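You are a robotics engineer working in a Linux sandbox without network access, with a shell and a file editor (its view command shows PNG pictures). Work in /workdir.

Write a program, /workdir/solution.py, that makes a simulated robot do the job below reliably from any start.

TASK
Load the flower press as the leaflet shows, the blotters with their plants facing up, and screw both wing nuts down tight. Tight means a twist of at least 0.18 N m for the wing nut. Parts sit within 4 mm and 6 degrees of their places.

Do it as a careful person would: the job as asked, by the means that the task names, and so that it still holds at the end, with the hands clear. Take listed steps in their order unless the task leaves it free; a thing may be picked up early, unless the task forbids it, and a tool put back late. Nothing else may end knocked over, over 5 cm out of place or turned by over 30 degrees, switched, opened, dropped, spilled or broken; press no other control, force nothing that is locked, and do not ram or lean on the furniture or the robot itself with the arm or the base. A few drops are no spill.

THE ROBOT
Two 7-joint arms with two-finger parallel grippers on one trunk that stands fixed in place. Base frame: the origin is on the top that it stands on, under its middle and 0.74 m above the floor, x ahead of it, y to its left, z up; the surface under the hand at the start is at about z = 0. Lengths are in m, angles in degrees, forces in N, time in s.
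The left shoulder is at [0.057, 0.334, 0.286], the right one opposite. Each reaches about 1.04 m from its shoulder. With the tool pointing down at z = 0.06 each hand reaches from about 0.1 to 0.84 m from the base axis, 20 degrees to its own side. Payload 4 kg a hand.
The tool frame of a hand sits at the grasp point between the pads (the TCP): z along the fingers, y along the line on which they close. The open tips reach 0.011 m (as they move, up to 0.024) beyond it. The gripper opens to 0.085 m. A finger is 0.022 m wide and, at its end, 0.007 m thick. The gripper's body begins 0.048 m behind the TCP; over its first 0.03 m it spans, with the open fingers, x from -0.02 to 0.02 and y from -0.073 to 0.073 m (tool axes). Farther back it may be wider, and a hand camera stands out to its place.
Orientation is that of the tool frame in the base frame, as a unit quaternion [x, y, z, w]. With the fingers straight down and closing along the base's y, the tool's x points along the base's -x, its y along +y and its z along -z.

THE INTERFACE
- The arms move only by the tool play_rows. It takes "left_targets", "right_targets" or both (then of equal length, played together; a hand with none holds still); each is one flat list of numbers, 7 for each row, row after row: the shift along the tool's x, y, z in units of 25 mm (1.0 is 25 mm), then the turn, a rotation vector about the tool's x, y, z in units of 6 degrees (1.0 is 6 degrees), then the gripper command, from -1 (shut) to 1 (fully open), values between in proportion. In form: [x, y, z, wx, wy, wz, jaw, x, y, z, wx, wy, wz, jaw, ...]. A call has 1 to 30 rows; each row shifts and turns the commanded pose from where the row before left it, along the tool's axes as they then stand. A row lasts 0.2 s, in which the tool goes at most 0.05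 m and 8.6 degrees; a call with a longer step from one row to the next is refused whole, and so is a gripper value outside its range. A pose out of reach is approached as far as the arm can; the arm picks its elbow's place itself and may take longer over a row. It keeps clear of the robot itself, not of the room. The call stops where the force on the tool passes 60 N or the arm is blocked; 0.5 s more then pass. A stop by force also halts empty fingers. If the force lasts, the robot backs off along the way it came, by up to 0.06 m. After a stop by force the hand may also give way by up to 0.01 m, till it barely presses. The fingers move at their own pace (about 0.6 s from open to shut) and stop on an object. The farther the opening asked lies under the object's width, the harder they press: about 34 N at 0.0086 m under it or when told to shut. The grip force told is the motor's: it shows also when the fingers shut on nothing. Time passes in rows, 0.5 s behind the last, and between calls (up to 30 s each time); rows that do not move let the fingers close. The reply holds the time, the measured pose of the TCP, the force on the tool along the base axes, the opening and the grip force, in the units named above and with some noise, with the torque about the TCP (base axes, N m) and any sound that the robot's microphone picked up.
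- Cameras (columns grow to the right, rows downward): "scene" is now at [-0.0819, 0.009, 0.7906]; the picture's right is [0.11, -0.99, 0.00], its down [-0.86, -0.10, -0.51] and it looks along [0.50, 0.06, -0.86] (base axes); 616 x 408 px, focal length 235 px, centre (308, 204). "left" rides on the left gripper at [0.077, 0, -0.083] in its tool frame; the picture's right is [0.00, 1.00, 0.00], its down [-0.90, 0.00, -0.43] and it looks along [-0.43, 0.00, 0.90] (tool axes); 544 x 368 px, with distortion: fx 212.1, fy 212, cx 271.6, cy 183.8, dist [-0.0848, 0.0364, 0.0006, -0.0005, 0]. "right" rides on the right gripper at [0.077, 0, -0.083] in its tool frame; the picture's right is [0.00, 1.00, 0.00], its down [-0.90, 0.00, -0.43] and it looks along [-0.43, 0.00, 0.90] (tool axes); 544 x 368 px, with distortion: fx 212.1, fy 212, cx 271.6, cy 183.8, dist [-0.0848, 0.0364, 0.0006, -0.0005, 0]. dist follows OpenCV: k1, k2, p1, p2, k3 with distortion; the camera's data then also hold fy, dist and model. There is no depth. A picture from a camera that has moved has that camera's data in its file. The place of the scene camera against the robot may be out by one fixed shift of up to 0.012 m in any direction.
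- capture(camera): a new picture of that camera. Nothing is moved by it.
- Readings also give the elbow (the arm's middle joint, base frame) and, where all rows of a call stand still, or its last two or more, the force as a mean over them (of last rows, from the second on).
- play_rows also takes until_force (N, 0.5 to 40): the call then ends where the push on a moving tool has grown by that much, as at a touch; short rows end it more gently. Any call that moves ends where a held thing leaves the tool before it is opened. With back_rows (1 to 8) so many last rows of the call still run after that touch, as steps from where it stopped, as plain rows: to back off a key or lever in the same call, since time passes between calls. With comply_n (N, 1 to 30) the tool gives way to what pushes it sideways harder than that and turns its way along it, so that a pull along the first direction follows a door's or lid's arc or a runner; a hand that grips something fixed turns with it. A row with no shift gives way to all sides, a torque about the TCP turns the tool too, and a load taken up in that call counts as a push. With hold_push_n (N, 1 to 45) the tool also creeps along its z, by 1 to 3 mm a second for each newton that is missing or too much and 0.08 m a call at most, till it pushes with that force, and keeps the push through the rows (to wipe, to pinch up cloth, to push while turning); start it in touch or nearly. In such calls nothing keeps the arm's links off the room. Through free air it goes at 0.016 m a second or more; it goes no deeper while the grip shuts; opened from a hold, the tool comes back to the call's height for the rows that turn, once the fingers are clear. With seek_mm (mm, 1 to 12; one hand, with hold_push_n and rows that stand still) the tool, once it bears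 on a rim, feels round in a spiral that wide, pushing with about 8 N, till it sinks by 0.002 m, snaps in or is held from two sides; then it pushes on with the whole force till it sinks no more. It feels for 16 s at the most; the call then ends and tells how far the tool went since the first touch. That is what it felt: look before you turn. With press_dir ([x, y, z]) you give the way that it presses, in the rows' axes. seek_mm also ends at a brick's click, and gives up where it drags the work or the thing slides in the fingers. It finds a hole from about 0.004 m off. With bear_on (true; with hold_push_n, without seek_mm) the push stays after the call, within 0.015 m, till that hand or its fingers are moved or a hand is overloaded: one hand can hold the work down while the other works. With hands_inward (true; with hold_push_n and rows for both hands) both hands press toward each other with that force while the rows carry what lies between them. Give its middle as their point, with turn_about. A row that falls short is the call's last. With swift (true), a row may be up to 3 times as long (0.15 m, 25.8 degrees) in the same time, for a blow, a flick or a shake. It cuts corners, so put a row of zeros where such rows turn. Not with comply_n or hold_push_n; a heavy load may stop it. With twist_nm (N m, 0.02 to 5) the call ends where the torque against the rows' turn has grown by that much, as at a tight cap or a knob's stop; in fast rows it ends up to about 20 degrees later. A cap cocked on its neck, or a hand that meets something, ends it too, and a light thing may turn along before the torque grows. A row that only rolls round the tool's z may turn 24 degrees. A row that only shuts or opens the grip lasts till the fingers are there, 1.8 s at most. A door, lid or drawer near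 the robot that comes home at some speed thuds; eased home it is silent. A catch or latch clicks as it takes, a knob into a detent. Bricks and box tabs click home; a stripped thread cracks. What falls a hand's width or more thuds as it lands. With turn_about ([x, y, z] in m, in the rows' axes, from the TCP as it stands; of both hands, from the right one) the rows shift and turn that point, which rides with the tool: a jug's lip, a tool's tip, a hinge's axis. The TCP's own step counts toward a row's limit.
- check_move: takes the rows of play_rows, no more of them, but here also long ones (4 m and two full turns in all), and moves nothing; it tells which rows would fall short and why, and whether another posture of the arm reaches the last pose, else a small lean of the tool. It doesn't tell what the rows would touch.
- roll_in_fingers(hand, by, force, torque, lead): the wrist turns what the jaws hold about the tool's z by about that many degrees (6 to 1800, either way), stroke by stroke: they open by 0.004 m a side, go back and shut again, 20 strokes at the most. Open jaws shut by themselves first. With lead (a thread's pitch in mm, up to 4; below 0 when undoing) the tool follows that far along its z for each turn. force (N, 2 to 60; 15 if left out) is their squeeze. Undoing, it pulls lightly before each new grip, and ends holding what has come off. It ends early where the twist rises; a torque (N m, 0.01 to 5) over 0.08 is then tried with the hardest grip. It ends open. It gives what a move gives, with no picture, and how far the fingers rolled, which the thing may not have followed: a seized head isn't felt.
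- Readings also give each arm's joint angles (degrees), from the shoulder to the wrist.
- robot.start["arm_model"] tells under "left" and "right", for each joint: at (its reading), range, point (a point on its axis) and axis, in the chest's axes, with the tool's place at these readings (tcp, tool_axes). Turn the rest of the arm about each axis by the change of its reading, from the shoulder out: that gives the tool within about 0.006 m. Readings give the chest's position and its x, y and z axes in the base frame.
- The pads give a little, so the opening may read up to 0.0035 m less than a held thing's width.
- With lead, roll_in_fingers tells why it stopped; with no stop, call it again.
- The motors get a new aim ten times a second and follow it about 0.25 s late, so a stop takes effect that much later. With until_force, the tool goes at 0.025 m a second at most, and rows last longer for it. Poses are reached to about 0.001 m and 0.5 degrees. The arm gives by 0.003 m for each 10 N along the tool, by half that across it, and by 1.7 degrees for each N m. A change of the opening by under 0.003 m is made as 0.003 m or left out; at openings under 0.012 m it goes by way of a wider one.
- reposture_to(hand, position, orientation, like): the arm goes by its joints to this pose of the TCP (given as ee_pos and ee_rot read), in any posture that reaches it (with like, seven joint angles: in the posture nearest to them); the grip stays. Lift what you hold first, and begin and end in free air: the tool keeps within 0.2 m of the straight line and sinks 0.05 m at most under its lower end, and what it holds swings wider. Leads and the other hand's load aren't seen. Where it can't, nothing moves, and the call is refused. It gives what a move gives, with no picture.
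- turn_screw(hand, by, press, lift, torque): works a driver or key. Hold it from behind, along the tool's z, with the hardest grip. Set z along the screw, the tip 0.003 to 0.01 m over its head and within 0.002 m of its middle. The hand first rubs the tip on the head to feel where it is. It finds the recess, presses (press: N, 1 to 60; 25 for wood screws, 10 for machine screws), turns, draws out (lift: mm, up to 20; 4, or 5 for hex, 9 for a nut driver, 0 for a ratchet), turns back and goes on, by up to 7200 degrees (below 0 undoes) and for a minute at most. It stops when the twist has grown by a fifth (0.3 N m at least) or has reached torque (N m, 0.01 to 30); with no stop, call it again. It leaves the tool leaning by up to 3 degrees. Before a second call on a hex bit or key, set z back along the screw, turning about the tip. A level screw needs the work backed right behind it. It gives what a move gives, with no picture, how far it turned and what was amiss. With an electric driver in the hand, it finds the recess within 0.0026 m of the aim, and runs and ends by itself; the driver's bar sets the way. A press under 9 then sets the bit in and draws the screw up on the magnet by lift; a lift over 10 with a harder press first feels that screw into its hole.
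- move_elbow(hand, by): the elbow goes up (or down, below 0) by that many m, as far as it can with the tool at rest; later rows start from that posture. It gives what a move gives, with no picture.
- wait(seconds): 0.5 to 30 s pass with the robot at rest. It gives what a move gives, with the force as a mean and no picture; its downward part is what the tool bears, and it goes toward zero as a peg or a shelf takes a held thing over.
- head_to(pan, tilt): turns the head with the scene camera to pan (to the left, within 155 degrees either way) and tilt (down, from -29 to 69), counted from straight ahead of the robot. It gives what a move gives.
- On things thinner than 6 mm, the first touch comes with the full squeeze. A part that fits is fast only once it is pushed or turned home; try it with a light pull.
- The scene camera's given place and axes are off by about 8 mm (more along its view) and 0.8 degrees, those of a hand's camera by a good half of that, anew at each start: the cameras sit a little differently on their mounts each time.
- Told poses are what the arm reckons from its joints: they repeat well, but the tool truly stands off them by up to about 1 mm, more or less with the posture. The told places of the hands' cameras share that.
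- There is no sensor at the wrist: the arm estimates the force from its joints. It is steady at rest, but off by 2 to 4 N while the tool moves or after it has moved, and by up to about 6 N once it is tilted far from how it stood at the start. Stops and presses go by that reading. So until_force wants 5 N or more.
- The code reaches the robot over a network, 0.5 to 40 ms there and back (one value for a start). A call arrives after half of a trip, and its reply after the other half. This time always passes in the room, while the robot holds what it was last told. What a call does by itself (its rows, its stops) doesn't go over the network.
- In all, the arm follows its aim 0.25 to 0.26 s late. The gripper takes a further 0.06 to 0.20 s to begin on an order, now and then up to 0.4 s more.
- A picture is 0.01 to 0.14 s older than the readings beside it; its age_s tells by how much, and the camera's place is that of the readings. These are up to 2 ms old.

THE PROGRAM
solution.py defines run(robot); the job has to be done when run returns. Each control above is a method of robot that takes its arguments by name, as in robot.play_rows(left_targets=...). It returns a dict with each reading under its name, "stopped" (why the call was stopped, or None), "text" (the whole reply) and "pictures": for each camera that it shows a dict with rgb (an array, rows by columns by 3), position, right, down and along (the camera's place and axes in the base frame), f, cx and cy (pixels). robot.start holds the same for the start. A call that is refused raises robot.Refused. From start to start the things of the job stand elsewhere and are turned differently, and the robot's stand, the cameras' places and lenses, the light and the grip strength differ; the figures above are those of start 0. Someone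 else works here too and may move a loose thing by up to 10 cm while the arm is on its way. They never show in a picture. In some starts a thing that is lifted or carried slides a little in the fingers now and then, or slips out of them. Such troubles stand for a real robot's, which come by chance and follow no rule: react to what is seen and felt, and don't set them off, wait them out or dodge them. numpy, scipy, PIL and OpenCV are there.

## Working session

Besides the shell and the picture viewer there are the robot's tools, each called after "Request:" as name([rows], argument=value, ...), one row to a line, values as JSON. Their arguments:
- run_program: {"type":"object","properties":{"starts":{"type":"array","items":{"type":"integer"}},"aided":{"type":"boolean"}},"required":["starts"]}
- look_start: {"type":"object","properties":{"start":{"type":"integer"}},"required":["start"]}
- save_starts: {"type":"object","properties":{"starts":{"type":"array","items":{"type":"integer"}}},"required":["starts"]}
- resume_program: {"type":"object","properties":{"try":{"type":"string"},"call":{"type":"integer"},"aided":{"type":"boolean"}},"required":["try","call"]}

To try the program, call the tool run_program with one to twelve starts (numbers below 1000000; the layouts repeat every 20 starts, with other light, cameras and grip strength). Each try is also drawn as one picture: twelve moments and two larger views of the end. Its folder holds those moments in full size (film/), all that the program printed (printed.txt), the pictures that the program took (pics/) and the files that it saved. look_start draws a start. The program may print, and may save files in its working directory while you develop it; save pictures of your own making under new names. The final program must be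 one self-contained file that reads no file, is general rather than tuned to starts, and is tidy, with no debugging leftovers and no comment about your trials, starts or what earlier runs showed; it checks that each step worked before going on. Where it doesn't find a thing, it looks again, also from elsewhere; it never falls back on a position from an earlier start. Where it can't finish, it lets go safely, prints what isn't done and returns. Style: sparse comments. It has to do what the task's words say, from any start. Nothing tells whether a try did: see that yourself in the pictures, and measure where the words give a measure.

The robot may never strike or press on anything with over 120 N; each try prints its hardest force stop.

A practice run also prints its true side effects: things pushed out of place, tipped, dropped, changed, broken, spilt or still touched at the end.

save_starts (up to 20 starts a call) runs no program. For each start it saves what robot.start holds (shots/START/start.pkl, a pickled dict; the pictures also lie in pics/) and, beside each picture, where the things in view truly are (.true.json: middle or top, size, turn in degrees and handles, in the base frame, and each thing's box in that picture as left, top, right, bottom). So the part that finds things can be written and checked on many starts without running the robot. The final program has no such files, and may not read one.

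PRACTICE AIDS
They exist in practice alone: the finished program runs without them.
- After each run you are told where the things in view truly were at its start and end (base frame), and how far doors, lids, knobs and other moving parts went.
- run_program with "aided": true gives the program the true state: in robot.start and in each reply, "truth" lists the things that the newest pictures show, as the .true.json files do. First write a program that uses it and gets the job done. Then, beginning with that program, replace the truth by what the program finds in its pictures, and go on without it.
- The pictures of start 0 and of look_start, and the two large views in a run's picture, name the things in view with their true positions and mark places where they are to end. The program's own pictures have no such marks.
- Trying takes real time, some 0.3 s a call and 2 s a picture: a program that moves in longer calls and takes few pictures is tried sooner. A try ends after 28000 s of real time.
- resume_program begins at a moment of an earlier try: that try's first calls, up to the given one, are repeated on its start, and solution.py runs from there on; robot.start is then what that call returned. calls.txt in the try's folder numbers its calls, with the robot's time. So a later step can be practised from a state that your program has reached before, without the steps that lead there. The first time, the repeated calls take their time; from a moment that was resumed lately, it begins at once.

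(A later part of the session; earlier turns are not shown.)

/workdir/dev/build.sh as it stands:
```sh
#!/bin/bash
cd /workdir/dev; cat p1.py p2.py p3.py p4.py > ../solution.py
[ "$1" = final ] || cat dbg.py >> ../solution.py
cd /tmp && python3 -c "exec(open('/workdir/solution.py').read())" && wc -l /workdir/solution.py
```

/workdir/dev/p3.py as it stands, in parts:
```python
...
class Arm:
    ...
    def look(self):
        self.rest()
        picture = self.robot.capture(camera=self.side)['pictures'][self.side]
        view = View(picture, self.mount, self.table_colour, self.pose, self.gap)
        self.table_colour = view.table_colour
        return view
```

```bash
cd /workdir/dev && cat p4.py
```

```text
# ---------------------------------------------------------------- holds

@dataclass
class Hold:
    tool: np.ndarray  # in the thing's frame
    width: float
    wide: float  # the opening with which the fingers go round the thing
    tight: float  # the opening asked for to grip it
    cost: float


LEANS = (0, 10, -10, 20, -20, 30, -30, 40, -40)


def by_tips(point, yaw, lean, width):
    """A tool pose with the lowest corner of the fingertips at the height of this point."""
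    rise = 0.011 * abs(np.sin(np.radians(lean)))
    return shift(z=rise) @ pointing_down(point, yaw, lean) @ shift(z=-tip_reach(width))


def sheet_holds(kind, pose):
    width, depth = 2 * SHEET_HALF[1], min(THICKNESS[kind] + 0.0045, 0.011)
    squeeze = 0.0045 if kind == 'top board' else 0.003
    for along, yaw, lean in product((0, 0.012, -0.012, 0.024, -0.024, 0.04, -0.04), (0, 180), LEANS):
        tool = by_tips((along, 0, -depth), yaw, lean, width)
        lowest = min(apply(pose @ tool, fingertips(gap))[:, 2].min() for gap in (width, width + 0.008))
        yield Hold(shift(z=max(0.0005 - lowest, 0)) @ tool, width, width + 0.008, width - squeeze,
                   abs(lean) / 15 + (along / 0.03) ** 2)


def nut_holds():
    for yaw, lean in product((0, 180), LEANS):
        back = apply(turn(z=yaw), (0.008 * lean / 40, 0, 0.003))
        yield Hold(by_tips(back, yaw, lean, HUB_WIDTH), HUB_WIDTH, 0.024, 0.0, abs(lean) / 15)


def corners(kind):
    if kind in THICKNESS:
        return np.vstack([box(x, SHEET_HALF[1], -THICKNESS[kind], 0) for x in (0.04, SHEET_HALF[0])])
    return box(WING_SPAN / 2, 0.009, 0, 0.018)


def drift(before, after):
    """How far a sheet's holes have moved between two poses."""
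    holes = [(-BOLT_X, 0, 0), (BOLT_X, 0, 0)]
    return np.linalg.norm((apply(after, holes) - apply(before, holes)) * (1, 1, 0.35), axis=1).max()


def feel_round(step):
    """Offsets to try one after the other: none, then on two rings."""
    rings = [(0, 0)] + [(1, angle) for angle in (0, 180, 60, 240, 120, 300)]
    rings += [(1.8, angle) for angle in (0, 180, 45, 225, 90, 270, 135, 315)]
    return [shift(*apply(turn(z=angle), (ring * step, 0, 0))) for ring, angle in rings]


# ---------------------------------------------------------------- the job

@dataclass
class Carry:
    """A thing in a hand: where it sits in the tool's frame, where it was taken and where it is to go."""
    arm: Arm
    kind: str
    hold: Hold
    seat: np.ndarray
    source: np.ndarray
    target: np.ndarray


class Job:
    def __init__(self, robot):
        self.robot, self.room = robot, Room()
        self.arms = [Arm(robot, side, self.room) for side in ('left', 'right')]
        self.views = []
        self.press = None
        self.level = FRAME_TOP
        self.carry = None
        self.wings = {}

    def use(self, arm):
        for other in self.arms:
            if other is not arm:
                other.park()

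    def overviews(self):
        """New pictures of the table, first from the head and then from the hands."""
        self.use(None)
        for pan in (0, 30):
            self.robot.head_to(pan=pan, tilt=60)
            self.views.append(View(self.robot.capture(camera='scene')['pictures']['scene']))
            yield self.views[-1]
        middle = shift(0.4) if self.press is None else self.press
        for arm in sorted(self.arms, key=lambda arm: apart(shift(*arm.shoulder), middle)):
            for swing, radius in ((0, 0.4), (35, 0.45), (-35, 0.45), (0, 0.58), (-65, 0.35)):
                pose = arm.overlook(min(bearing(place(middle) - arm.shoulder) + swing, 100), radius)
                if arm.strain([pose], OPEN) < 1:
                    self.use(arm)
                    arm.travel(pose)
                    self.views.append(arm.look())
                    yield self.views[-1]

    def find_press(self):
        for view in self.overviews():
            for press in view.scan(SHAPES['press'], shift(0.3), 0.8, 0.65)[:1]:
                self.press = press
                for leaflet in view.scan(SHAPES['leaflet'], press, 0.4, 0.8)[:1]:
                    self.room.leaflet = fit([view], SHAPES['leaflet'], leaflet, LEVEL, (12, 8, 4))[0]
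                for arm in self.arms:
                    self.calibrate(arm)
                if self.workers():
                    return
        raise Setback('the press is not to be seen')

    def calibrate(self, arm):
        """Find the press and the true mount of the hand's camera together, from four sides."""
        poses = []
        for roll, aside, height in ((-120, 0.05, 0.13), (-40, -0.05, 0.16), (40, 0.05, 0.16), (120, -0.05, 0.13)):
            above = pointing_down((*place(self.press)[:2], height), bearing(place(self.press) - arm.shoulder) + roll)
            poses += [pose for pose in (above @ shift(y=y) for y in (aside, -aside, 0))
                      if arm.strain([pose], OPEN) < 2.5][:1]
        if len(poses) < 3:
            return
        self.use(arm)
        views = []
        for pose in poses:
            if arm.can_reach(pose):
                arm.travel(pose)
                views.append(arm.look())
        if len(views) < 3:
            return
        guess, = views[0].scan(SHAPES['press'], self.press, 0.06)[:1] or [self.press]
        press, agreement = fit(views, SHAPES['press'], guess, LEVEL, (20, 10, 5, 3, 2), (8, 8, 8, 0.7, 0.7, 0.7))
        if agreement > 0.8:
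            arm.mount, arm.press = views[0].mount, press
            if self.room.leaflet is not None:
                leaflet = shift(*place(press) - place(self.press)) @ self.room.leaflet
                self.room.leaflet = fit(views, SHAPES['leaflet'], leaflet, (3, 5, 0, 0, 0, 1), (8, 4))[0]
            self.press = press

    def workers(self):
        return [arm for arm in self.arms if arm.press is not None]

    def choose(self, kind, pose, targets, view, spoiled):
        """The easiest way for one arm to take a thing from this pose to one of its targets in the press."""
        options = []
        for hold in sheet_holds(kind, pose) if kind in THICKNESS else nut_holds():
            grasp = pose @ hold.tool
            cost = hold.cost + 3 * sum(apart(grasp, other) < 0.008 for other in spoiled)
            if view is not None:
                cost += 6 * view.clutter(apply(grasp, fingertips(hold.wide)))
            for arm in self.workers():
                taking = cost + 0.5 * arm.parked + arm.strain([grasp, shift(z=0.09) @ grasp], hold.wide)
                for target in targets if taking < np.inf else ():
                    giving = arm.press @ target @ hold.tool
                    total = taking + arm.strain([giving, shift(z=0.07) @ giving], hold.wide)
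                    options.append((total, Carry(arm, kind, hold, inverse(hold.tool), grasp, arm.press @ target)))
        for total, carry in sorted(options, key=lambda option: option[0])[:60]:
            ends = carry.source, carry.target @ carry.hold.tool
            if total < np.inf:
                self.use(carry.arm)
                if all(carry.arm.can_reach(shift(z=0.07) @ end, end) for end in ends):
                    return carry
        raise Setback(f'the {kind} is out of reach')

    def approach(self, kind, pose, targets, spoiled):
        """Bring a hand over the thing, following it if it was moved. None if it is not there."""
        view, trusted = None, False
        for _ in range(6):
            carry = self.choose(kind, pose, targets, view, spoiled)
            arm, above = carry.arm, shift(z=0.09 if kind in THICKNESS else 0.06) @ carry.source
            step = inverse(arm.aim) @ above
            if trusted and np.linalg.norm(place(step)) < 0.03 and np.linalg.norm(rotation_of(step)) < 12:
                return carry
            arm.opening = OPEN
            arm.travel(above)
            view = arm.look()
            found, agreement = locate(view, kind, pose)
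            if found is None:
                arm.travel(arm.high_over(above))
                found, agreement = locate(arm.look(), kind, pose)
            if found is None:
                break
            pose, trusted = found, agreement > 0.72
        return None

    def find(self, kind, targets, spoiled):
        lying = shift(z=0.014 + THICKNESS[kind] if kind in THICKNESS else 0)
        for view in chain(self.views[::-1], self.overviews()):
            if self.room.leaflet is not None:
                view.blank(apply(self.room.leaflet, STAND))
            for side in self.wings:
                view.blank(apply(self.press, disc(0.025, [0.04, 0.07], side * BOLT_X)))
            for spot in view.scan(SHAPES[kind], self.press, 0.55):
                for seen in self.views:
                    seen.blank(apply(spot @ lying, corners(kind) + np.sign(corners(kind)) * (0.015, 0.015, 0)))
                with suppress(Setback):
                    carry = self.approach(kind, spot @ lying, targets, spoiled)
                    if carry is not None:
                        return carry
        raise Setback(f'no {kind} is to be seen within reach')

    def fetch(self, kind, targets, spoiled):
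        carry = self.find(kind, targets, spoiled)
        arm, hold = carry.arm, carry.hold
        arm.opening = hold.wide
        arm.settle(shift(z=0.05) @ carry.source)
        spoiled.append(carry.source)
        if not arm.lower(carry.source):
            if arm.pose[2, 3] - carry.source[2, 3] > 0.5 * THICKNESS.get(kind, 0.005):
                raise Setback(f'something is in the way of the fingers at the {kind}')
            arm.rise(0.002)
        arm.grip(hold.tight)
        if abs(arm.gap - hold.width) > 0.002:
            raise Setback(f'the fingers missed the {kind}')
        spoiled.pop()
        carry.seat = inverse(arm.pose) @ carry.source @ carry.seat
        carry.seat[1, 3] = 0
        self.carry, arm.load = carry, apply(carry.seat, corners(kind))
        arm.rise(0.03, 0.006)
        return carry

    def let_go(self):
        arm = self.carry.arm
        arm.grip(self.carry.hold.wide + 0.004)
        self.carry, arm.load = None, np.empty((0, 3))
        arm.rise(0.06, 0.012)

    def back_off(self):
        """Put back whatever is held and free the hands."""
        if self.carry is not None:
            arm = self.carry.arm
            arm.rest()
            if arm.gap > self.carry.hold.tight + 0.0015:
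                with suppress(Setback):
                    arm.travel(shift(z=0.05) @ self.carry.source)
                    arm.lower(shift(z=0.001) @ self.carry.source)
            self.let_go()
        for arm in self.arms:
            if arm.pose[2, 3] < arm.TRAVEL_HEIGHT:
                arm.grip(min(max(arm.opening, arm.gap + 0.008), OPEN))
                arm.rise(0.06)
            arm.opening = OPEN

    def reseat(self, reaches):
        """Look how the sheet now sits in the fingers; tells how far it has slid."""
        carry = self.carry
        view, shape = carry.arm.look(), SHAPES[carry.kind]
        if carry.arm.gap < carry.hold.tight + 0.0015:
            raise Setback(f'the {carry.kind} slipped out of the fingers')
        pose, agreement = fit([view], shape, view.tool @ carry.seat, GRIPPED, reaches)
        if agreement < 0.7:
            return np.inf
        before, carry.seat = carry.seat, inverse(view.tool) @ pose
        return drift(view.tool @ before, pose)

    def thread_sheet(self):
        """Bring the held sheet down over both bolts until the fingertips are just clear of the stack."""
        carry, arm = self.carry, self.carry.arm

        def at(underside):
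            lift = underside + THICKNESS[carry.kind] - carry.target[2, 3]
            return shift(z=lift) @ carry.target @ offsets[0] @ inverse(carry.seat)

        offsets = feel_round(0.0015)
        for _ in range(9):
            arm.travel(at(0.1))
            if self.reseat((3, 2)) > 0.001 and self.reseat((24, 12, 6, 3, 2)) == np.inf:
                raise Setback(f'the {carry.kind} sits badly in the fingers')
            arm.line(at(0.09))
            arm.settle(at(BOLT_TOP + 0.004))
            if self.reseat((3, 2)) > 0.0007:
                continue
            if arm.lower(at(BOLT_TOP - 0.009)) and self.reseat((3, 2)) < 0.0015:
                tips = apply(arm.aim, fingertips(carry.hold.width))[:, 2].min()
                arm.lower(shift(z=self.level + 0.001 - min(tips, BOLT_TOP - 0.009)) @ arm.aim)
                return
            arm.rise(0.02, 0.005)
            offsets.pop(0)
        raise Setback(f'the {carry.kind} does not go onto the bolts')

    def view_press(self):
        options = [(arm, pointing_down((*place(arm.press)[:2], 0.13), bearing(arm.press[:, 0]) + flip))
                   for arm in self.workers() for flip in (0, 180)]
        arm, pose = min(options, key=lambda option: option[0].strain(option[1:], OPEN) + 5 * option[0].parked
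                        + np.linalg.norm(rotation_of(inverse(option[0].aim) @ option[1])) / 60)
        self.use(arm)
        arm.opening = OPEN
        arm.travel(pose)
        return arm, arm.look()

    def on_top(self, kind):
        """Whether a sheet of this kind lies in its place on the stack."""
        arm, view = self.view_press()
        due = arm.press @ shift(z=self.level + THICKNESS[kind])
        pose, agreement = fit([view], SHAPES[kind], due, (2, 2, 2, 1, 1, 1), (3, 2))
        return view.match(SHAPES[kind], due) > 0.6 and agreement > 0.5 and drift(due, pose) < 0.0035

    def lay(self, kind, spoiled, again):
        if not (again and self.on_top(kind)):
            self.fetch(kind, [shift(z=self.level + THICKNESS[kind]) @ turn(z=flip) for flip in (0, 180)], spoiled)
            self.thread_sheet()
            self.let_go()
            if not self.on_top(kind):
                raise Setback(f'the {kind} does not lie in its place')
        self.level += THICKNESS[kind]

    def start_nut(self, side, spoiled, again):
        """Set a nut onto a bolt; where it catches, it sinks until the threads meet."""
        targets = [shift(side * BOLT_X, 0, THREAD_START) @ turn(z=yaw) for yaw in range(0, 360, 30)]
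        carry = self.fetch('wing nut', targets, spoiled)
        arm = carry.arm
        arm.travel(shift(z=0.025) @ carry.target @ inverse(carry.seat))
        for offset in feel_round(0.0014):
            home = carry.target @ offset @ inverse(carry.seat)
            arm.settle(shift(z=BOLT_TOP - THREAD_START + 0.004) @ home, 0.0003)
            arm.look()
            if arm.gap < HUB_WIDTH - 0.003:
                raise Setback('the wing nut slipped out of the fingers')
            arm.lower(shift(z=-0.0005) @ home)
            if (arm.pose @ carry.seat)[2, 3] < (BOLT_TOP + THREAD_START) / 2:
                self.wings[side] = bearing(carry.target[:, 0])
                self.let_go()
                return
            arm.rise(0.006, 0.006)
        raise Setback('the wing nut does not go onto the bolt')

    def tighten(self, side, spoiled, again):
        """Turn a nut in half turns until its wings twist back and pry at the softly closed fingers."""
        def at(arm, roll):
            spot = apply(arm.press, (side * BOLT_X, 0, foot + 0.0035 + tip_reach(HUB_WIDTH)))
            return pointing_down(spot, bearing(spot - arm.shoulder) + roll)

        def swing(first, last, **limits):
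            rolls = np.linspace(first, last, int(abs(last - first) / 15) + 2)[1:]
            return arm.play([at(arm, roll) for roll in rolls], **limits)

        foot = THREAD_START
        arm = min(self.workers(), key=lambda arm: arm.strain([at(arm, roll) for roll in (-90, 0, 90)], 0.044) + 0.5 * arm.parked)
        roll = wrap(self.wings[side] - bearing(at(arm, 0)[:, 0]), 180)
        self.use(arm)
        arm.opening = 0.044
        arm.travel(shift(z=0.03) @ at(arm, roll))
        arm.raise_elbow()
        arm.settle(shift(z=0.025) @ at(arm, roll), 0.0003)
        arm.lower(at(arm, roll))
        for _ in range(40):
            arm.grip(HUB_WIDTH - 0.003)
            whole = swing(roll, -90, twist_nm=0.9)
            arm.rest()
            roll = -90 if whole else arm.roll(arm.pose)
            self.wings[side] = bearing(arm.pose[:, 0]) + 20
            if arm.gap > HUB_WIDTH + 0.001 and arm.read('moment')[2] > 0.6:
                arm.grip(0.044)
                arm.rise(0.05)
                return
            if roll < -80:
                arm.grip(0.044)
                foot = max(foot - PITCH / 2, self.level)
                swing(roll, roll + 180)
                roll += 180
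                arm.settle(at(arm, roll))
        raise Setback('the wing nut does not get tight')

    def attempt(self, step, *what):
        spoiled = []
        for count in range(6):
            try:
                return step(*what, spoiled, count > 0) if what else step()
            except (Setback, self.robot.Refused) as setback:
                print(f'Setback: {setback}')
                self.back_off()
        raise Setback('giving up')


def run(robot):
    job = Job(robot)
    steps = [('find the press', job.find_press)]
    steps += [(f'lay the {kind} (layer {number})', job.lay, kind) for number, kind in enumerate(LAYERS, 1)]
    for name, side in (('first', -1), ('second', 1)):
        steps += [(f'set the {name} wing nut on its bolt', job.start_nut, side),
                  (f'tighten the {name} wing nut', job.tighten, side)]
    try:
        while steps:
            job.attempt(*steps[0][1:])
            steps.pop(0)
    except Setback:
        print('Not done: ' + '; '.join(name for name, *_ in steps))
    else:
        print('The press is loaded and both wing nuts are tight.')
    with suppress(Setback):
        job.use(None)
```

```bash
cd /workdir/dev && sed -i 's/view = View(picture, self.mount, self.table_colour, self.pose, self.gap)/view = View(picture, self.mount, self.table_colour, self.pose)/' p3.py && ./build.sh
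```

```text
1104 /workdir/solution.py
```

Request:
run_program(starts=[0], aided=true)

```text
start 0: the program ran to its end; ended at 1433 s after 1285 calls; force stops 0; side effects: none; picture: runs/013_start0/film.png
truly, at the start (base frame, m): corrugated card middle [0.56, 0.428, 0.016], turned -137.0 degrees; daisy blotter middle [0.255, 0.029, 0.016], turned -154.0 degrees; corrugated card middle [0.294, -0.052, 0.016], turned -154.0 degrees; fern blotter middle [0.622, 0.362, 0.016], turned -137.0 degrees; corrugated card middle [0.216, 0.11, 0.016], turned -154.0 degrees; press top board middle [0.683, 0.297, 0.02], turned -137.0 degrees; wing nut middle [0.427, 0.434, 0.009], turned 65.0 degrees; wing nut middle [0.413, 0.363, 0.009], turned 84.0 degrees; sheet rest middle [0.255, 0.029, 0.007], turned -154.0 degrees; flower press leaflet middle [0.655, 0.041, 0.133], turned -137.0 degrees; press bottom board middle [0.453, 0.198, 0.032], turned -135.0 degrees; six-sided mold tube middle [0.117, -0.088, 0.038], turned -143.0 degrees; round mold tube middle [0.163, -0.191, 0.038], turned -135.0 degrees; square mold tube middle [0.064, -0.156, 0.038], turned -123.0 degrees; ark mast middle [0.725, 0.795, 0.068], turned -135.0 degrees; sheet rest middle [0.622, 0.362, 0.007], turned -137.0 degrees
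truly, at the end (base frame, m): corrugated card middle [0.452, 0.196, 0.033], turned -135.0 degrees; daisy blotter middle [0.453, 0.197, 0.022], turned -135.0 degrees; corrugated card middle [0.453, 0.197, 0.019], turned -135.0 degrees; fern blotter middle [0.452, 0.196, 0.029], turned -135.0 degrees; corrugated card middle [0.454, 0.198, 0.026], turned -135.0 degrees; press top board middle [0.453, 0.197, 0.041], turned -135.0 degrees; wing nut middle [0.403, 0.149, 0.056], turned -159.0 degrees; wing nut middle [0.502, 0.247, 0.056], turned 113.0 degrees; candle mold leaflet middle [0.133, -0.494, 0.133], turned -135.0 degrees; wick pin middle [-0.138, -0.491, 0.052], turned -135.0 degrees
Setback: the card does not go onto the bolts
Setback: the top board sits badly in the fingers
Setback: the top board sits badly in the fingers
Setback: the top board sits badly in the fingers
Setback: the top board sits badly in the fingers
Setback: row 1 steps farther than a row can; nothing moved
The press is loaded and both wing nuts are tight.
t 1432.7 calls 1284 pics 117
```

```bash
cd /workdir/runs/013_start0 && cut -c1-230 log.txt | head -150
```

```text
   0.0 STEP find_press call 0
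   5.2    call 3 move_elbow None | left hand out of reach, approached as far as the arm can: row 1
  16.1    call 7 move_elbow None | right hand out of reach, approached as far as the arm can: row 1
  28.8   look 1 left (414.9 242.0 129.7 yaw -137.9 lean 0.0) gap 0.0851 j [-19.7, 30.1, -46.3, 115.4, 29.8, 46.9, 94.0] call 15
  32.8   look 2 left (490.6 232.1 159.7 yaw -57.9 lean 0.2) gap 0.0851 j [-4.0, 29.6, -24.1, 99.6, 14.2, 53.9, 32.2] call 19
  36.8   look 3 left (467.5 158.4 159.7 yaw 22.4 lean 0.2) gap 0.0851 j [20.1, 27.3, -3.4, 100.2, 1.8, 52.4, -46.6] call 23
  40.8   look 4 left (400.3 194.4 129.4 yaw 102.1 lean 0.2) gap 0.0851 j [34.7, 22.3, 17.3, 117.3, -10.0, 41.5, -113.3] call 27
  40.8 calibrated left (452.3 196.1 0.0 yaw 45.1 tilt 0.0) [ 1.12 -1.46 -6.12 -0.46 -0.02 -0.32] leaflet (661.1 41.0 0.0 yaw -136.2 tilt 0.0)
  49.0    call 30 move_elbow None | left hand out of reach, approached as far as the arm can: row 1
  66.7   look 5 right (405.7 176.2 129.6 yaw -66.6 lean 0.2) gap 0.0851 j [68.7, 51.6, 29.5, 63.2, -24.2, 70.8, -107.5] call 37
  71.0   look 6 right (439.4 244.8 159.7 yaw 13.3 lean 0.3) gap 0.0851 j [59.4, 62.9, 13.2, 28.7, -11.5, 89.1, -39.8] call 41
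  75.0   look 7 right (501.6 199.0 160.0 yaw 93.4 lean 0.3) gap 0.0851 j [50.2, 63.0, 1.1, 28.4, -1.2, 88.7, 43.7] call 45
  79.0   look 8 right (445.6 146.9 129.5 yaw 173.5 lean 0.1) gap 0.0851 j [45.1, 50.8, -13.1, 61.8, 11.0, 68.5, 116.0] call 49
  79.0 calibrated right (451.6 198.9 0.0 yaw 45.0 tilt 0.0) [ 0.83 -4.21  0.09 -0.01 -0.03  0.1 ] leaflet (658.2 43.9 0.0 yaw -136.5 tilt 0.0)
  79.0 STEP w card call 49
  79.0   choose right for (297.8 -44.3 18.0 yaw 24.0 tilt 0.0) grasp (297.8 -44.3 29.8 yaw 24.0 lean 0.0) roll -26 give roll -8 cost 0.0
  86.1   look 9 right (297.7 -44.3 118.7 yaw 24.1 lean 0.0) gap 0.0851 j [68.8, 25.0, 25.1, 117.1, -15.9, 41.1, -9.7] call 54
  86.1   locate card (293.1 -51.1 18.4 yaw 25.7 tilt 0.3) q 0.97 match 0.71 TRUE corrugated card [0.294, -0.052, 0.016] yaw -154.0 tilt 0 z [0.014, 0.018]
  86.1   choose right for (293.1 -51.1 18.4 yaw 25.7 tilt 0.3) grasp (293.1 -51.1 30.1 yaw 25.7 lean 0.3) roll -24 give roll -8 cost 0.0
  97.6   lower True (293.3 -51.5 30.4 yaw 25.5 lean 0.3) miss [ 0.01  0.42 -0.29 -0.16  0.11  0.14] F [0.9, 0.7, -3.1]
  99.5   grip 0.0510 0.054 7.4
 105.0   look 10 right (451.7 198.7 116.5 yaw 44.9 lean 0.3) gap 0.054 j [60.0, 57.9, 18.4, 48.9, -15.9, 75.0, -0.9] call 72
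 105.0   reseat 0.90 q 0.89 [ 0.21  0.59  0.08  0.05  0.22 -0.23] (451.4 199.1 104.4 yaw 44.8 tilt 0.2) TRUE corrugated card [0.452, 0.199, 0.102] yaw -135.0 tilt 0 z [0.1, 0.105]
 108.8   look 11 right (451.9 198.5 79.2 yaw 44.9 lean 0.3) gap 0.054 j [60.7, 60.1, 19.6, 51.5, -17.7, 70.6, 0.3] call 77
 108.8   reseat 0.18 q 0.88 [ 0.07 -0.02  0.03 -0.05 -0.25 -0.08] (451.6 199.0 67.2 yaw 44.8 tilt 0.1) TRUE corrugated card [0.453, 0.198, 0.065] yaw -135.0 tilt 0 z [0.063, 0.067]
 110.0   lower True (452.2 198.7 66.1 yaw 44.9 lean 0.3) miss [ 0.36  0.03 -0.06 -0.04  0.09  0.22] F [-0.1, -0.6, -1.3]
 111.0   look 12 right (452.2 198.6 66.1 yaw 44.9 lean 0.3) gap 0.054 j [60.6, 60.9, 19.3, 52.1, -17.8, 69.2, 0.4] call 80
 111.0   reseat 0.32 q 0.83 [ 0.27 -0.09  0.21 -0.03  0.12  0.01] (452.2 199.2 54.3 yaw 44.8 tilt 0.1) TRUE corrugated card [0.453, 0.198, 0.052] yaw -135.0 tilt 0 z [0.05, 0.054]
 113.0   lower True (452.6 198.1 38.2 yaw 44.9 lean 0.3) miss [ 0.22  0.74  0.17 -0.04  0.09  0.22] F [-0.4, -1.4, -0.4]
 114.6   grip 0.0660 0.0664 0.0
 118.2   look 13 right (451.8 198.8 130.1 yaw 44.9 lean 0.3) gap 0.0851 j [60.1, 57.4, 18.9, 47.4, -16.1, 77.2, -1.0] call 87
 118.2   on_top card True q 0.80 match 0.72 [ 0.09 -0.49 -1.09  0.1   0.76 -0.24]
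 118.2 STEP w daisy blotter call 87
 118.2   choose right for (253.1 35.2 17.0 yaw 24.0 tilt 0.0) grasp (253.1 35.2 29.8 yaw 24.0 lean 0.0) roll -38 give roll -8 cost 0.0
 122.5   look 14 right (253.6 34.8 120.1 yaw 24.0 lean 0.3) gap 0.0851 j [79.8, 28.9, 25.1, 109.5, -16.8, 45.0, -21.5] call 92
 122.5   locate daisy blotter (254.2 30.1 18.5 yaw 25.7 tilt 0.6) q 1.00 match 0.86 TRUE daisy blotter [0.255, 0.029, 0.016] yaw -154.0 tilt 0 z [0.014, 0.017]
 122.5   choose right for (254.2 30.1 18.5 yaw 25.7 tilt 0.6) grasp (264.8 35.3 31.4 yaw 25.7 lean 0.6) roll -35 give roll -8 cost 0.2
 130.2   lower True (265.4 34.9 31.6 yaw 25.7 lean 0.6) miss [ 0.35  0.59 -0.19  0.1  -0.01  0.01] F [0.0, 0.1, -0.7]
 132.1   grip 0.0510 0.054 7.1
 137.5   look 15 right (460.2 207.2 116.2 yaw 45.0 lean 0.3) gap 0.054 j [59.2, 60.4, 18.6, 43.3, -16.4, 78.4, -1.2] call 105
 137.5   reseat 1.26 q 0.95 [-0.47  0.89 -0.87  0.09  0.47  0.13] (450.5 198.8 102.5 yaw 45.2 tilt 0.7) TRUE daisy blotter [0.452, 0.198, 0.101] yaw -135.0 tilt 1 z [0.098, 0.103]
 138.6   look 16 right (460.2 207.2 116.2 yaw 45.0 lean 0.3) gap 0.054 j [59.2, 60.4, 18.6, 43.3, -16.4, 78.4, -1.2] call 107
 138.6   reseat 0.07 q 0.95 [-0.02  0.01 -0.15  0.02  0.04 -0.01] (450.5 198.8 102.4 yaw 45.2 tilt 0.8) TRUE daisy blotter [0.452, 0.198, 0.101] yaw -135.0 tilt 1 z [0.098, 0.103]
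 148.2   look 17 right (461.3 207.3 80.0 yaw 45.1 lean 0.5) gap 0.054 j [59.4, 61.7, 18.0, 47.4, -16.5, 72.4, -0.5] call 119
 148.2   reseat 0.68 q 0.99 [ 0.11 -0.44 -0.47 -0.08  0.21 -0.14] (452.1 198.8 65.5 yaw 45.1 tilt 0.2) TRUE daisy blotter [0.453, 0.198, 0.064] yaw -135.0 tilt 0 z [0.063, 0.066]
 149.4   lower True (460.9 207.2 66.6 yaw 45.1 lean 0.5) miss [-0.07  0.24  0.91 -0.04 -0.2  -0.14] F [-1.6, 0.2, -0.7]
 150.4   look 18 right (460.9 207.3 67.0 yaw 45.1 lean 0.5) gap 0.054 j [59.4, 62.4, 17.8, 48.2, -16.6, 70.8, -0.4] call 122
 150.4   reseat 0.43 q 0.95 [-0.13  0.31  0.41  0.01 -0.07  0.04] (451.4 198.9 52.9 yaw 45.2 tilt 0.1) TRUE daisy blotter [0.452, 0.198, 0.052] yaw -135.0 tilt 0 z [0.05, 0.053]
 152.3   lower True (460.8 207.2 41.9 yaw 45.1 lean 0.5) miss [-0.14  0.17  0.54 -0.04 -0.2  -0.14] F [-0.1, -1.6, -0.9]
 153.9   grip 0.0660 0.0664 0.1
 157.5   look 19 right (451.6 198.8 129.7 yaw 45.0 lean 0.3) gap 0.0851 j [60.0, 57.5, 19.0, 47.1, -16.4, 77.5, -0.8] call 129
 157.5   on_top daisy blotter True q 0.93 match 0.89 [-0.07  0.43  1.05 -0.01 -0.43 -0.13]
 157.5 STEP w card call 129
 157.5   choose right for (218.4 119.5 18.0 yaw 24.0 tilt 0.0) grasp (218.4 119.5 29.8 yaw 24.0 lean 0.0) roll -47 give roll -8 cost 0.0
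 162.1   look 20 right (218.4 118.7 119.4 yaw 24.1 lean 0.3) gap 0.0851 j [86.3, 35.7, 24.4, 96.7, -17.9, 51.8, -30.5] call 134
 162.1   locate card (215.0 110.9 18.6 yaw 25.7 tilt 0.3) q 0.95 match 0.71 TRUE corrugated card [0.216, 0.11, 0.016] yaw -154.0 tilt 0 z [0.014, 0.018]
 162.1   choose right for (215.0 110.9 18.6 yaw 25.7 tilt 0.3) grasp (225.8 116.0 30.4 yaw 25.7 lean 0.3) roll -44 give roll -8 cost 0.2
 169.2   lower True (225.7 116.6 30.5 yaw 25.5 lean 0.3) miss [ 0.16 -0.55 -0.12  0.07 -0.04  0.12] F [2.3, -1.4, -0.3]
 171.2   grip 0.0510 0.054 6.7
 176.8   look 21 right (460.0 208.1 116.2 yaw 44.9 lean 0.2) gap 0.054 j [59.2, 60.1, 18.3, 43.9, -16.1, 77.6, -1.5] call 147
 176.8   reseat 0.88 q 0.92 [ 0.24  0.72 -0.56  0.06  0.28 -0.1 ] (451.1 200.2 103.5 yaw 44.9 tilt 0.1) TRUE corrugated card [0.452, 0.2, 0.101] yaw -135.0 tilt 0 z [0.099, 0.104]
 186.3   look 22 right (461.1 206.9 79.8 yaw 44.9 lean 0.2) gap 0.054 j [59.2, 61.9, 17.7, 46.8, -16.2, 73.0, -1.0] call 159
 186.3   reseat 0.45 q 0.97 [-0.23 -0.29  0.32 -0.11 -0.19 -0.04] (452.2 198.6 67.4 yaw 44.9 tilt 0.3) TRUE corrugated card [0.453, 0.198, 0.065] yaw -135.0 tilt 0 z [0.063, 0.067]
 187.5   lower True (461.2 207.8 65.5 yaw 44.9 lean 0.1) miss [ 0.91  0.05  0.84 -0.17  0.06  0.09] F [1.8, 0.3, 0.4]
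 188.5   look 23 right (461.2 207.9 66.2 yaw 44.9 lean 0.2) gap 0.054 j [59.2, 62.9, 17.4, 47.2, -16.2, 71.6, -0.9] call 162
 188.5   reseat 1.14 q 0.78 [ 1.13 -0.04  0.21 -0.01  0.12  0.03] (453.2 200.4 54.0 yaw 44.9 tilt 0.2) TRUE corrugated card [0.453, 0.199, 0.052] yaw -135.0 tilt 0 z [0.049, 0.054]
 190.1   lower True (460.9 207.6 44.8 yaw 44.9 lean 0.1) miss [ 0.55 -0.02  0.54 -0.17  0.06  0.09] F [0.9, -2.2, -1.7]
 191.7   grip 0.0660 0.0664 0.0
 195.1   look 24 right (452.4 199.6 129.5 yaw 45.4 lean 0.2) gap 0.0851 j [59.8, 57.5, 18.6, 47.2, -15.9, 77.2, -0.6] call 169
 195.1   on_top card True q 0.82 match 0.73 [ 0.9   0.12  1.19 -0.07  2.15  0.13]
 195.1 STEP w fern blotter call 169
 214.2    call 175 move_elbow None | right hand out of reach, approached as far as the arm can: row 1
 214.2   choose left for (620.4 367.7 17.0 yaw 42.0 tilt 0.0) grasp (620.4 367.7 29.8 yaw 42.0 lean 0.0) roll 38 give roll 64 cost 0.0
 223.4   look 25 left (619.0 367.2 119.5 yaw 41.8 lean 0.3) gap 0.0851 j [10.9, 45.5, 27.8, 77.8, -22.3, 62.2, -21.6] call 181
 223.4   locate fern blotter (622.1 361.2 18.1 yaw 43.3 tilt 0.6) q 1.00 match 0.95 TRUE fern blotter [0.622, 0.362, 0.016] yaw -137.0 tilt 0 z [0.014, 0.017]
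 223.4   choose left for (622.1 361.2 18.1 yaw 43.3 tilt 0.6) grasp (622.0 361.3 30.8 yaw 43.3 lean 0.6) roll 40 give roll 64 cost 0.0
 235.0   lower True (622.3 361.0 30.8 yaw 43.2 lean 0.7) miss [ 0.01  0.4   0.03 -0.06  0.    0.08] F [-1.2, 0.7, -0.5]
 236.6   grip 0.0510 0.054 7.4
 242.0   look 26 left (453.0 196.1 116.3 yaw 45.0 lean 0.1) gap 0.054 j [39.7, 30.4, 30.0, 109.4, -21.0, 45.6, -43.1] call 199
 242.0   reseat 1.85 q 0.98 [ 0.32 -1.27 -0.85  0.15  0.43  0.45] (454.1 195.3 102.4 yaw 45.6 tilt 0.5) TRUE fern blotter [0.453, 0.196, 0.101] yaw -135.0 tilt 1 z [0.099, 0.103]
 243.1   look 27 left (453.0 196.1 116.4 yaw 45.0 lean 0.2) gap 0.054 j [39.7, 30.3, 30.0, 109.4, -21.0, 45.6, -43.1] call 201
 243.1   reseat 0.05 q 0.98 [ 0.03 -0.02 -0.03  0.22 -0.06  0.  ] (454.1 195.3 102.5 yaw 45.6 tilt 0.5) TRUE fern blotter [0.453, 0.196, 0.101] yaw -135.0 tilt 1 z [0.099, 0.103]
 248.5   look 28 left (451.3 196.7 80.0 yaw 44.5 lean 0.5) gap 0.054 j [37.8, 33.9, 27.2, 112.1, -23.9, 39.1, -40.4] call 208
 248.5   reseat 0.21 q 0.98 [ 0.17 -0.06 -0.2   0.22 -0.06  0.01] (452.7 196.0 65.9 yaw 45.1 tilt 0.2) TRUE fern blotter [0.452, 0.197, 0.064] yaw -135.0 tilt 1 z [0.062, 0.067]
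 249.7   lower True (451.0 196.4 66.7 yaw 44.5 lean 0.5) miss [-0.2   0.32  0.39  0.2  -0.13  0.09] F [0.2, 1.4, -1.0]
 250.7   look 29 left (451.0 196.3 66.7 yaw 44.5 lean 0.5) gap 0.054 j [37.0, 35.3, 26.1, 112.7, -25.0, 37.0, -39.4] call 211
 250.7   reseat 0.15 q 0.96 [-0.01 -0.14  0.04  0.18 -0.02  0.01] (452.5 195.5 52.6 yaw 45.1 tilt 0.4) TRUE fern blotter [0.452, 0.197, 0.051] yaw -135.0 tilt 1 z [0.049, 0.053]
 252.1   lower True (451.3 196.5 49.5 yaw 44.6 lean 0.5) miss [ 0.08  0.46  0.21  0.2  -0.13  0.04] F [-1.3, 0.4, 1.5]
 253.7   grip 0.0660 0.0664 0.1
 257.5   look 30 left (453.1 196.1 130.2 yaw 45.0 lean 0.2) gap 0.0851 j [40.1, 28.9, 30.3, 108.4, -19.4, 47.7, -44.7] call 218
 257.5   on_top fern blotter True q 0.97 match 0.92 [-0.19 -0.54  0.68  0.24  0.01 -0.36]
 257.5 STEP w card call 218
 257.5   choose left for (555.9 432.2 18.0 yaw 42.0 tilt 0.0) grasp (555.9 432.2 29.8 yaw 42.0 lean 0.0) roll 30 give roll 64 cost 0.0
 262.3   look 31 left (555.9 432.6 120.2 yaw 42.1 lean 0.1) gap 0.0851 j [5.5, 39.5, 28.4, 90.3, -21.4, 55.9, -12.6] call 223
 262.3   locate card (560.5 426.5 18.5 yaw 43.3 tilt 0.6) q 0.97 match 0.73 TRUE corrugated card [0.56, 0.428, 0.016] yaw -137.0 tilt 0 z [0.014, 0.018]
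 262.3   choose left for (560.5 426.5 18.5 yaw 43.3 tilt 0.6) grasp (551.9 418.3 30.4 yaw 43.3 lean 0.6) roll 33 give roll 66 cost 0.2
 273.6   lower True (550.2 418.0 29.1 yaw 42.9 lean 1.1) miss [-1.43 -0.91  1.27 -0.12 -0.48  0.35] F [-0.3, -0.2, 1.8]
 275.2   grip 0.0510 0.054 6.1
 280.8   look 32 left (442.2 187.6 114.5 yaw 44.7 lean 0.5) gap 0.054 j [41.6, 30.0, 30.5, 110.8, -21.8, 45.1, -43.4] call 241
 280.8   reseat 1.50 q 0.89 [ 0.47 -1.34 -0.1   0.01 -0.29 -0.06] (452.6 195.9 103.6 yaw 45.0 tilt 0.2) TRUE corrugated card [0.452, 0.197, 0.101] yaw -135.0 tilt 1 z [0.099, 0.104]
 281.9   look 33 left (442.2 187.6 114.5 yaw 44.7 lean 0.5) gap 0.054 j [41.6, 29.9, 30.5, 110.8, -21.8, 45.1, -43.4] call 243
 281.9   reseat 3.77 q 0.81 [ 3.69 -0.05  0.91 -0.11  1.    0.06] (455.2 198.5 104.5 yaw 45.0 tilt 0.8) TRUE corrugated card [0.452, 0.197, 0.101] yaw -135.0 tilt 1 z [0.099, 0.104]
 287.4   look 34 left (439.0 185.0 76.5 yaw 44.7 lean 0.3) gap 0.054 j [40.5, 33.8, 27.9, 113.5, -24.7, 38.2, -41.7] call 250
 287.4   reseat inf q 0.66 [-1.51  0.13 -0.18 -0.   -0.72 -0.06] (450.9 195.0 66.5 yaw 45.0 tilt 0.6) TRUE corrugated card [0.449, 0.195, 0.063] yaw -135.0 tilt 1 z [0.06, 0.067]
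 289.6   look 35 left (439.1 185.0 114.1 yaw 44.7 lean 0.3) gap 0.054 j [42.7, 29.7, 30.6, 111.5, -21.1, 44.1, -44.7] call 253
 289.6   reseat 1.32 q 0.74 [ 1.3   0.15  0.21 -0.13  0.21  0.08] (453.0 197.0 104.5 yaw 45.1 tilt 0.5) TRUE corrugated card [0.449, 0.195, 0.101] yaw -135.0 tilt 1 z [0.097, 0.105]
 290.7   look 36 left (439.2 185.0 114.2 yaw 44.7 lean 0.3) gap 0.054 j [42.7, 29.6, 30.6, 111.5, -21.1, 44.1, -44.7] call 255
 290.7   reseat 0.10 q 0.75 [-0.06  0.05 -0.04 -0.08  0.05  0.01] (453.0 197.0 104.6 yaw 45.1 tilt 0.5) TRUE corrugated card [0.449, 0.195, 0.101] yaw -135.0 tilt 1 z [0.097, 0.105]
 300.2   look 37 left (438.8 184.0 76.9 yaw 44.7 lean 0.6) gap 0.054 j [41.1, 33.9, 28.0, 113.4, -24.0, 38.3, -42.8] call 267
 300.2   reseat inf q 0.66 [-1.9  -0.33 -0.67  0.09 -0.67 -0.14] (451.5 194.5 66.7 yaw 45.0 tilt 0.6) TRUE corrugated card [0.449, 0.194, 0.064] yaw -135.0 tilt 2 z [0.059, 0.068]
 302.4   look 38 left (438.4 184.2 113.2 yaw 44.7 lean 0.6) gap 0.054 j [43.2, 29.8, 30.6, 111.5, -20.5, 43.9, -45.6] call 270
 302.4   reseat 0.42 q 0.72 [ 0.26 -0.26 -0.2  -0.1   0.11  0.05] (452.6 196.3 103.5 yaw 45.2 tilt 0.2) TRUE corrugated card [0.448, 0.194, 0.1] yaw -135.0 tilt 2 z [0.096, 0.104]
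 306.1   look 39 left (438.4 183.8 76.4 yaw 44.7 lean 0.6) gap 0.054 j [40.9, 33.8, 27.6, 113.4, -23.8, 38.1, -43.0] call 275
 306.1   reseat inf q 0.53 [ 0.   -0.05  0.31  0.03 -0.1   0.07] (452.7 195.8 67.0 yaw 45.2 tilt 0.1) TRUE corrugated card [0.448, 0.194, 0.063] yaw -135.0 tilt 2 z [0.059, 0.068]
 308.3   look 40 left (438.4 184.4 113.7 yaw 44.7 lean 0.6) gap 0.054 j [43.0, 29.7, 30.3, 111.5, -20.3, 44.0, -45.9] call 278
 308.3   reseat 0.18 q 0.74 [-0.12  0.    0.11 -0.01 -0.07 -0.1 ] (452.5 196.4 104.1 yaw 45.1 tilt 0.1) TRUE corrugated card [0.448, 0.194, 0.101] yaw -135.0 tilt 2 z [0.096, 0.105]
 312.0   look 41 left (438.2 183.7 76.4 yaw 44.7 lean 0.6) gap 0.054 j [41.7, 34.0, 28.8, 113.5, -24.8, 38.4, -42.0] call 283
 312.0   reseat inf q 0.67 [-2.62  0.14 -0.49  0.05 -0.71 -0.06] (450.4 193.9 66.3 yaw 45.0 tilt 0.6) TRUE corrugated card [0.448, 0.193, 0.063] yaw -135.0 tilt 2 z [0.059, 0.068]
 314.2   look 42 left (438.6 183.7 113.7 yaw 44.7 lean 0.6) gap 0.054 j [43.9, 29.9, 31.6, 111.4, -21.1, 44.3, -45.1] call 286
 314.2   reseat 0.39 q 0.71 [ 0.18 -0.26  0.02 -0.03  0.1   0.06] (453.0 195.6 104.1 yaw 45.1 tilt 0.2) TRUE corrugated card [0.449, 0.193, 0.101] yaw -135.0 tilt 2 z [0.096, 0.105]
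 323.8   look 43 left (438.3 183.8 77.0 yaw 44.7 lean 0.7) gap 0.054 j [41.5, 33.9, 28.5, 113.5, -24.5, 38.4, -42.3] call 298
 323.8   reseat inf q 0.62 [-2.42  0.63 -0.74  0.14 -0.25 -0.06] (450.6 194.5 66.7 yaw 45.1 tilt 0.2) TRUE corrugated card [0.448, 0.194, 0.064] yaw -135.0 tilt 1 z [0.06, 0.068]
 326.0   look 44 left (437.6 183.9 113.4 yaw 44.7 lean 0.7) gap 0.054 j [43.7, 29.8, 31.2, 111.6, -20.9, 44.1, -45.3] call 301
 326.0   reseat 0.70 q 0.71 [ 0.51  0.29  0.41 -0.08  0.59  0.15] (452.2 196.4 104.2 yaw 45.3 tilt 0.7) TRUE corrugated card [0.448, 0.194, 0.1] yaw -135.0 tilt 1 z [0.096, 0.104]
 335.8   look 45 left (437.4 183.9 75.7 yaw 44.4 lean 1.5) gap 0.054 j [42.3, 34.0, 28.7, 113.7, -23.5, 37.8, -43.5] call 313
 335.8   reseat inf q 0.51 [-0.72 -0.45  0.85  0.14 -0.47 -0.21] (451.9 195.7 67.6 yaw 44.8 tilt 0.7) TRUE corrugated card [0.447, 0.194, 0.063] yaw -136.0 tilt 2 z [0.058, 0.067]
 337.9   look 46 left (437.7 183.3 112.4 yaw 44.4 lean 1.5) gap 0.054 j [44.5, 30.0, 31.4, 111.6, -20.0, 43.7, -46.4] call 316
 337.9   reseat 0.65 q 0.72 [-0.5  -0.14 -0.52 -0.29  0.45 -0.04] (452.2 195.4 103.0 yaw 45.0 tilt 0.4) TRUE corrugated card [0.448, 0.193, 0.099] yaw -136.0 tilt 2 z [0.095, 0.104]
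 345.1   look 47 left (437.9 183.6 76.1 yaw 44.8 lean 1.9) gap 0.054 j [42.8, 34.2, 28.9, 113.4, -22.9, 38.0, -44.7] call 325
 345.1   reseat inf q 0.53 [-1.65 -0.13  0.83  0.14 -0.86 -0.34] (451.2 194.6 67.6 yaw 45.0 tilt 0.8) TRUE corrugated card [0.448, 0.194, 0.063] yaw -135.0 tilt 1 z [0.059, 0.067]
 347.3   look 48 left (438.2 183.7 112.9 yaw 44.8 lean 1.9) gap 0.054 j [44.9, 30.1, 31.6, 111.4, -19.4, 43.8, -47.5] call 328
 347.3   reseat 0.64 q 0.74 [-0.57  0.04 -0.02 -0.01  0.44 -0.15] (452.2 195.6 103.6 yaw 45.2 tilt 0.4) TRUE corrugated card [0.448, 0.194, 0.1] yaw -135.0 tilt 1 z [0.096, 0.104]
 351.0   look 49 left (438.2 183.9 75.8 yaw 44.9 lean 2.1) gap 0.054 j [42.8, 34.0, 28.7, 113.9, -22.6, 37.2, -45.0] call 333
 351.0   reseat inf q 0.55 [-0.28 -0.06  0.93  0.09 -1.1  -0.18] (452.1 195.6 67.5 yaw 45.2 tilt 0.9) TRUE corrugated card [0.448, 0.194, 0.063] yaw -135.0 tilt 2 z [0.058, 0.067]
 353.2   look 50 left (438.8 184.4 112.5 yaw 44.9 lean 2.2) gap 0.054 j [45.8, 30.1, 32.7, 111.9, -20.1, 43.2, -46.8] call 336
 353.2   reseat 1.01 q 0.81 [-0.81  0.39 -0.31  0.01 -0.22 -0.15] (452.0 196.0 103.0 yaw 45.2 tilt 0.3) TRUE corrugated card [0.449, 0.194, 0.1] yaw -135.0 tilt 2 z [0.095, 0.104]
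 354.3   look 51 left (438.8 184.4 112.5 yaw 44.9 lean 2.2) gap 0.054 j [45.8, 30.1, 32.7, 111.9, -20.1, 43.2, -46.8] call 338
 354.3   reseat 0.11 q 0.82 [-0.05  0.    0.11  0.07 -0.02 -0.07] (451.9 196.0 103.1 yaw 45.1 tilt 0.3) TRUE corrugated card [0.449, 0.194, 0.1] yaw -135.0 tilt 2 z [0.095, 0.104]
 359.8   look 52 left (439.3 184.6 76.3 yaw 44.8 lean 1.9) gap 0.054 j [43.1, 34.3, 29.6, 113.3, -23.4, 38.2, -44.0] call 345
 359.8   reseat inf q 0.58 [-0.46 -0.57  0.53  0.03 -0.97  0.02] (452.5 195.4 67.3 yaw 45.0 tilt 0.8) TRUE corrugated card [0.45, 0.195, 0.063] yaw -135.0 tilt 1 z [0.059, 0.068]
 359.8   SETBACK in lay the card does not go onto the bolts
 359.8 BACK OFF
 366.7   lower True (551.1 418.5 30.7 yaw 43.2 lean 0.5) miss [-0.44 -0.66  0.66 -0.33  0.06  0.09] F [0.2, 0.7, 0.6]
 368.3   grip 0.0660 0.0664 0.1
 371.6   grip 0.0744 0.0745 0.0
 376.2   look 53 left (452.0 196.4 129.6 yaw 45.3 lean 0.1) gap 0.0851 j [40.2, 28.8, 30.5, 108.7, -19.5, 47.6, -44.8] call 357
 376.2   on_top card False q 0.97 match 0.09 [-0.54 -0.47 -3.07  0.07 -0.06 -0.36]
 387.5    call 361 move_elbow None | left hand out of reach, approached as far as the arm can: row 1
 388.5   choose left for (555.9 432.2 18.0 yaw 42.0 tilt 0.0) grasp (555.9 432.2 29.8 yaw 42.0 lean 0.0) roll 30 give roll 64 cost 0.0
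 398.8   look 55 left (555.5 432.7 120.0 yaw 41.9 lean 0.2) gap 0.0851 j [-6.3, 37.6, 9.0, 89.9, -6.9, 53.3, -24.3] call 370
```

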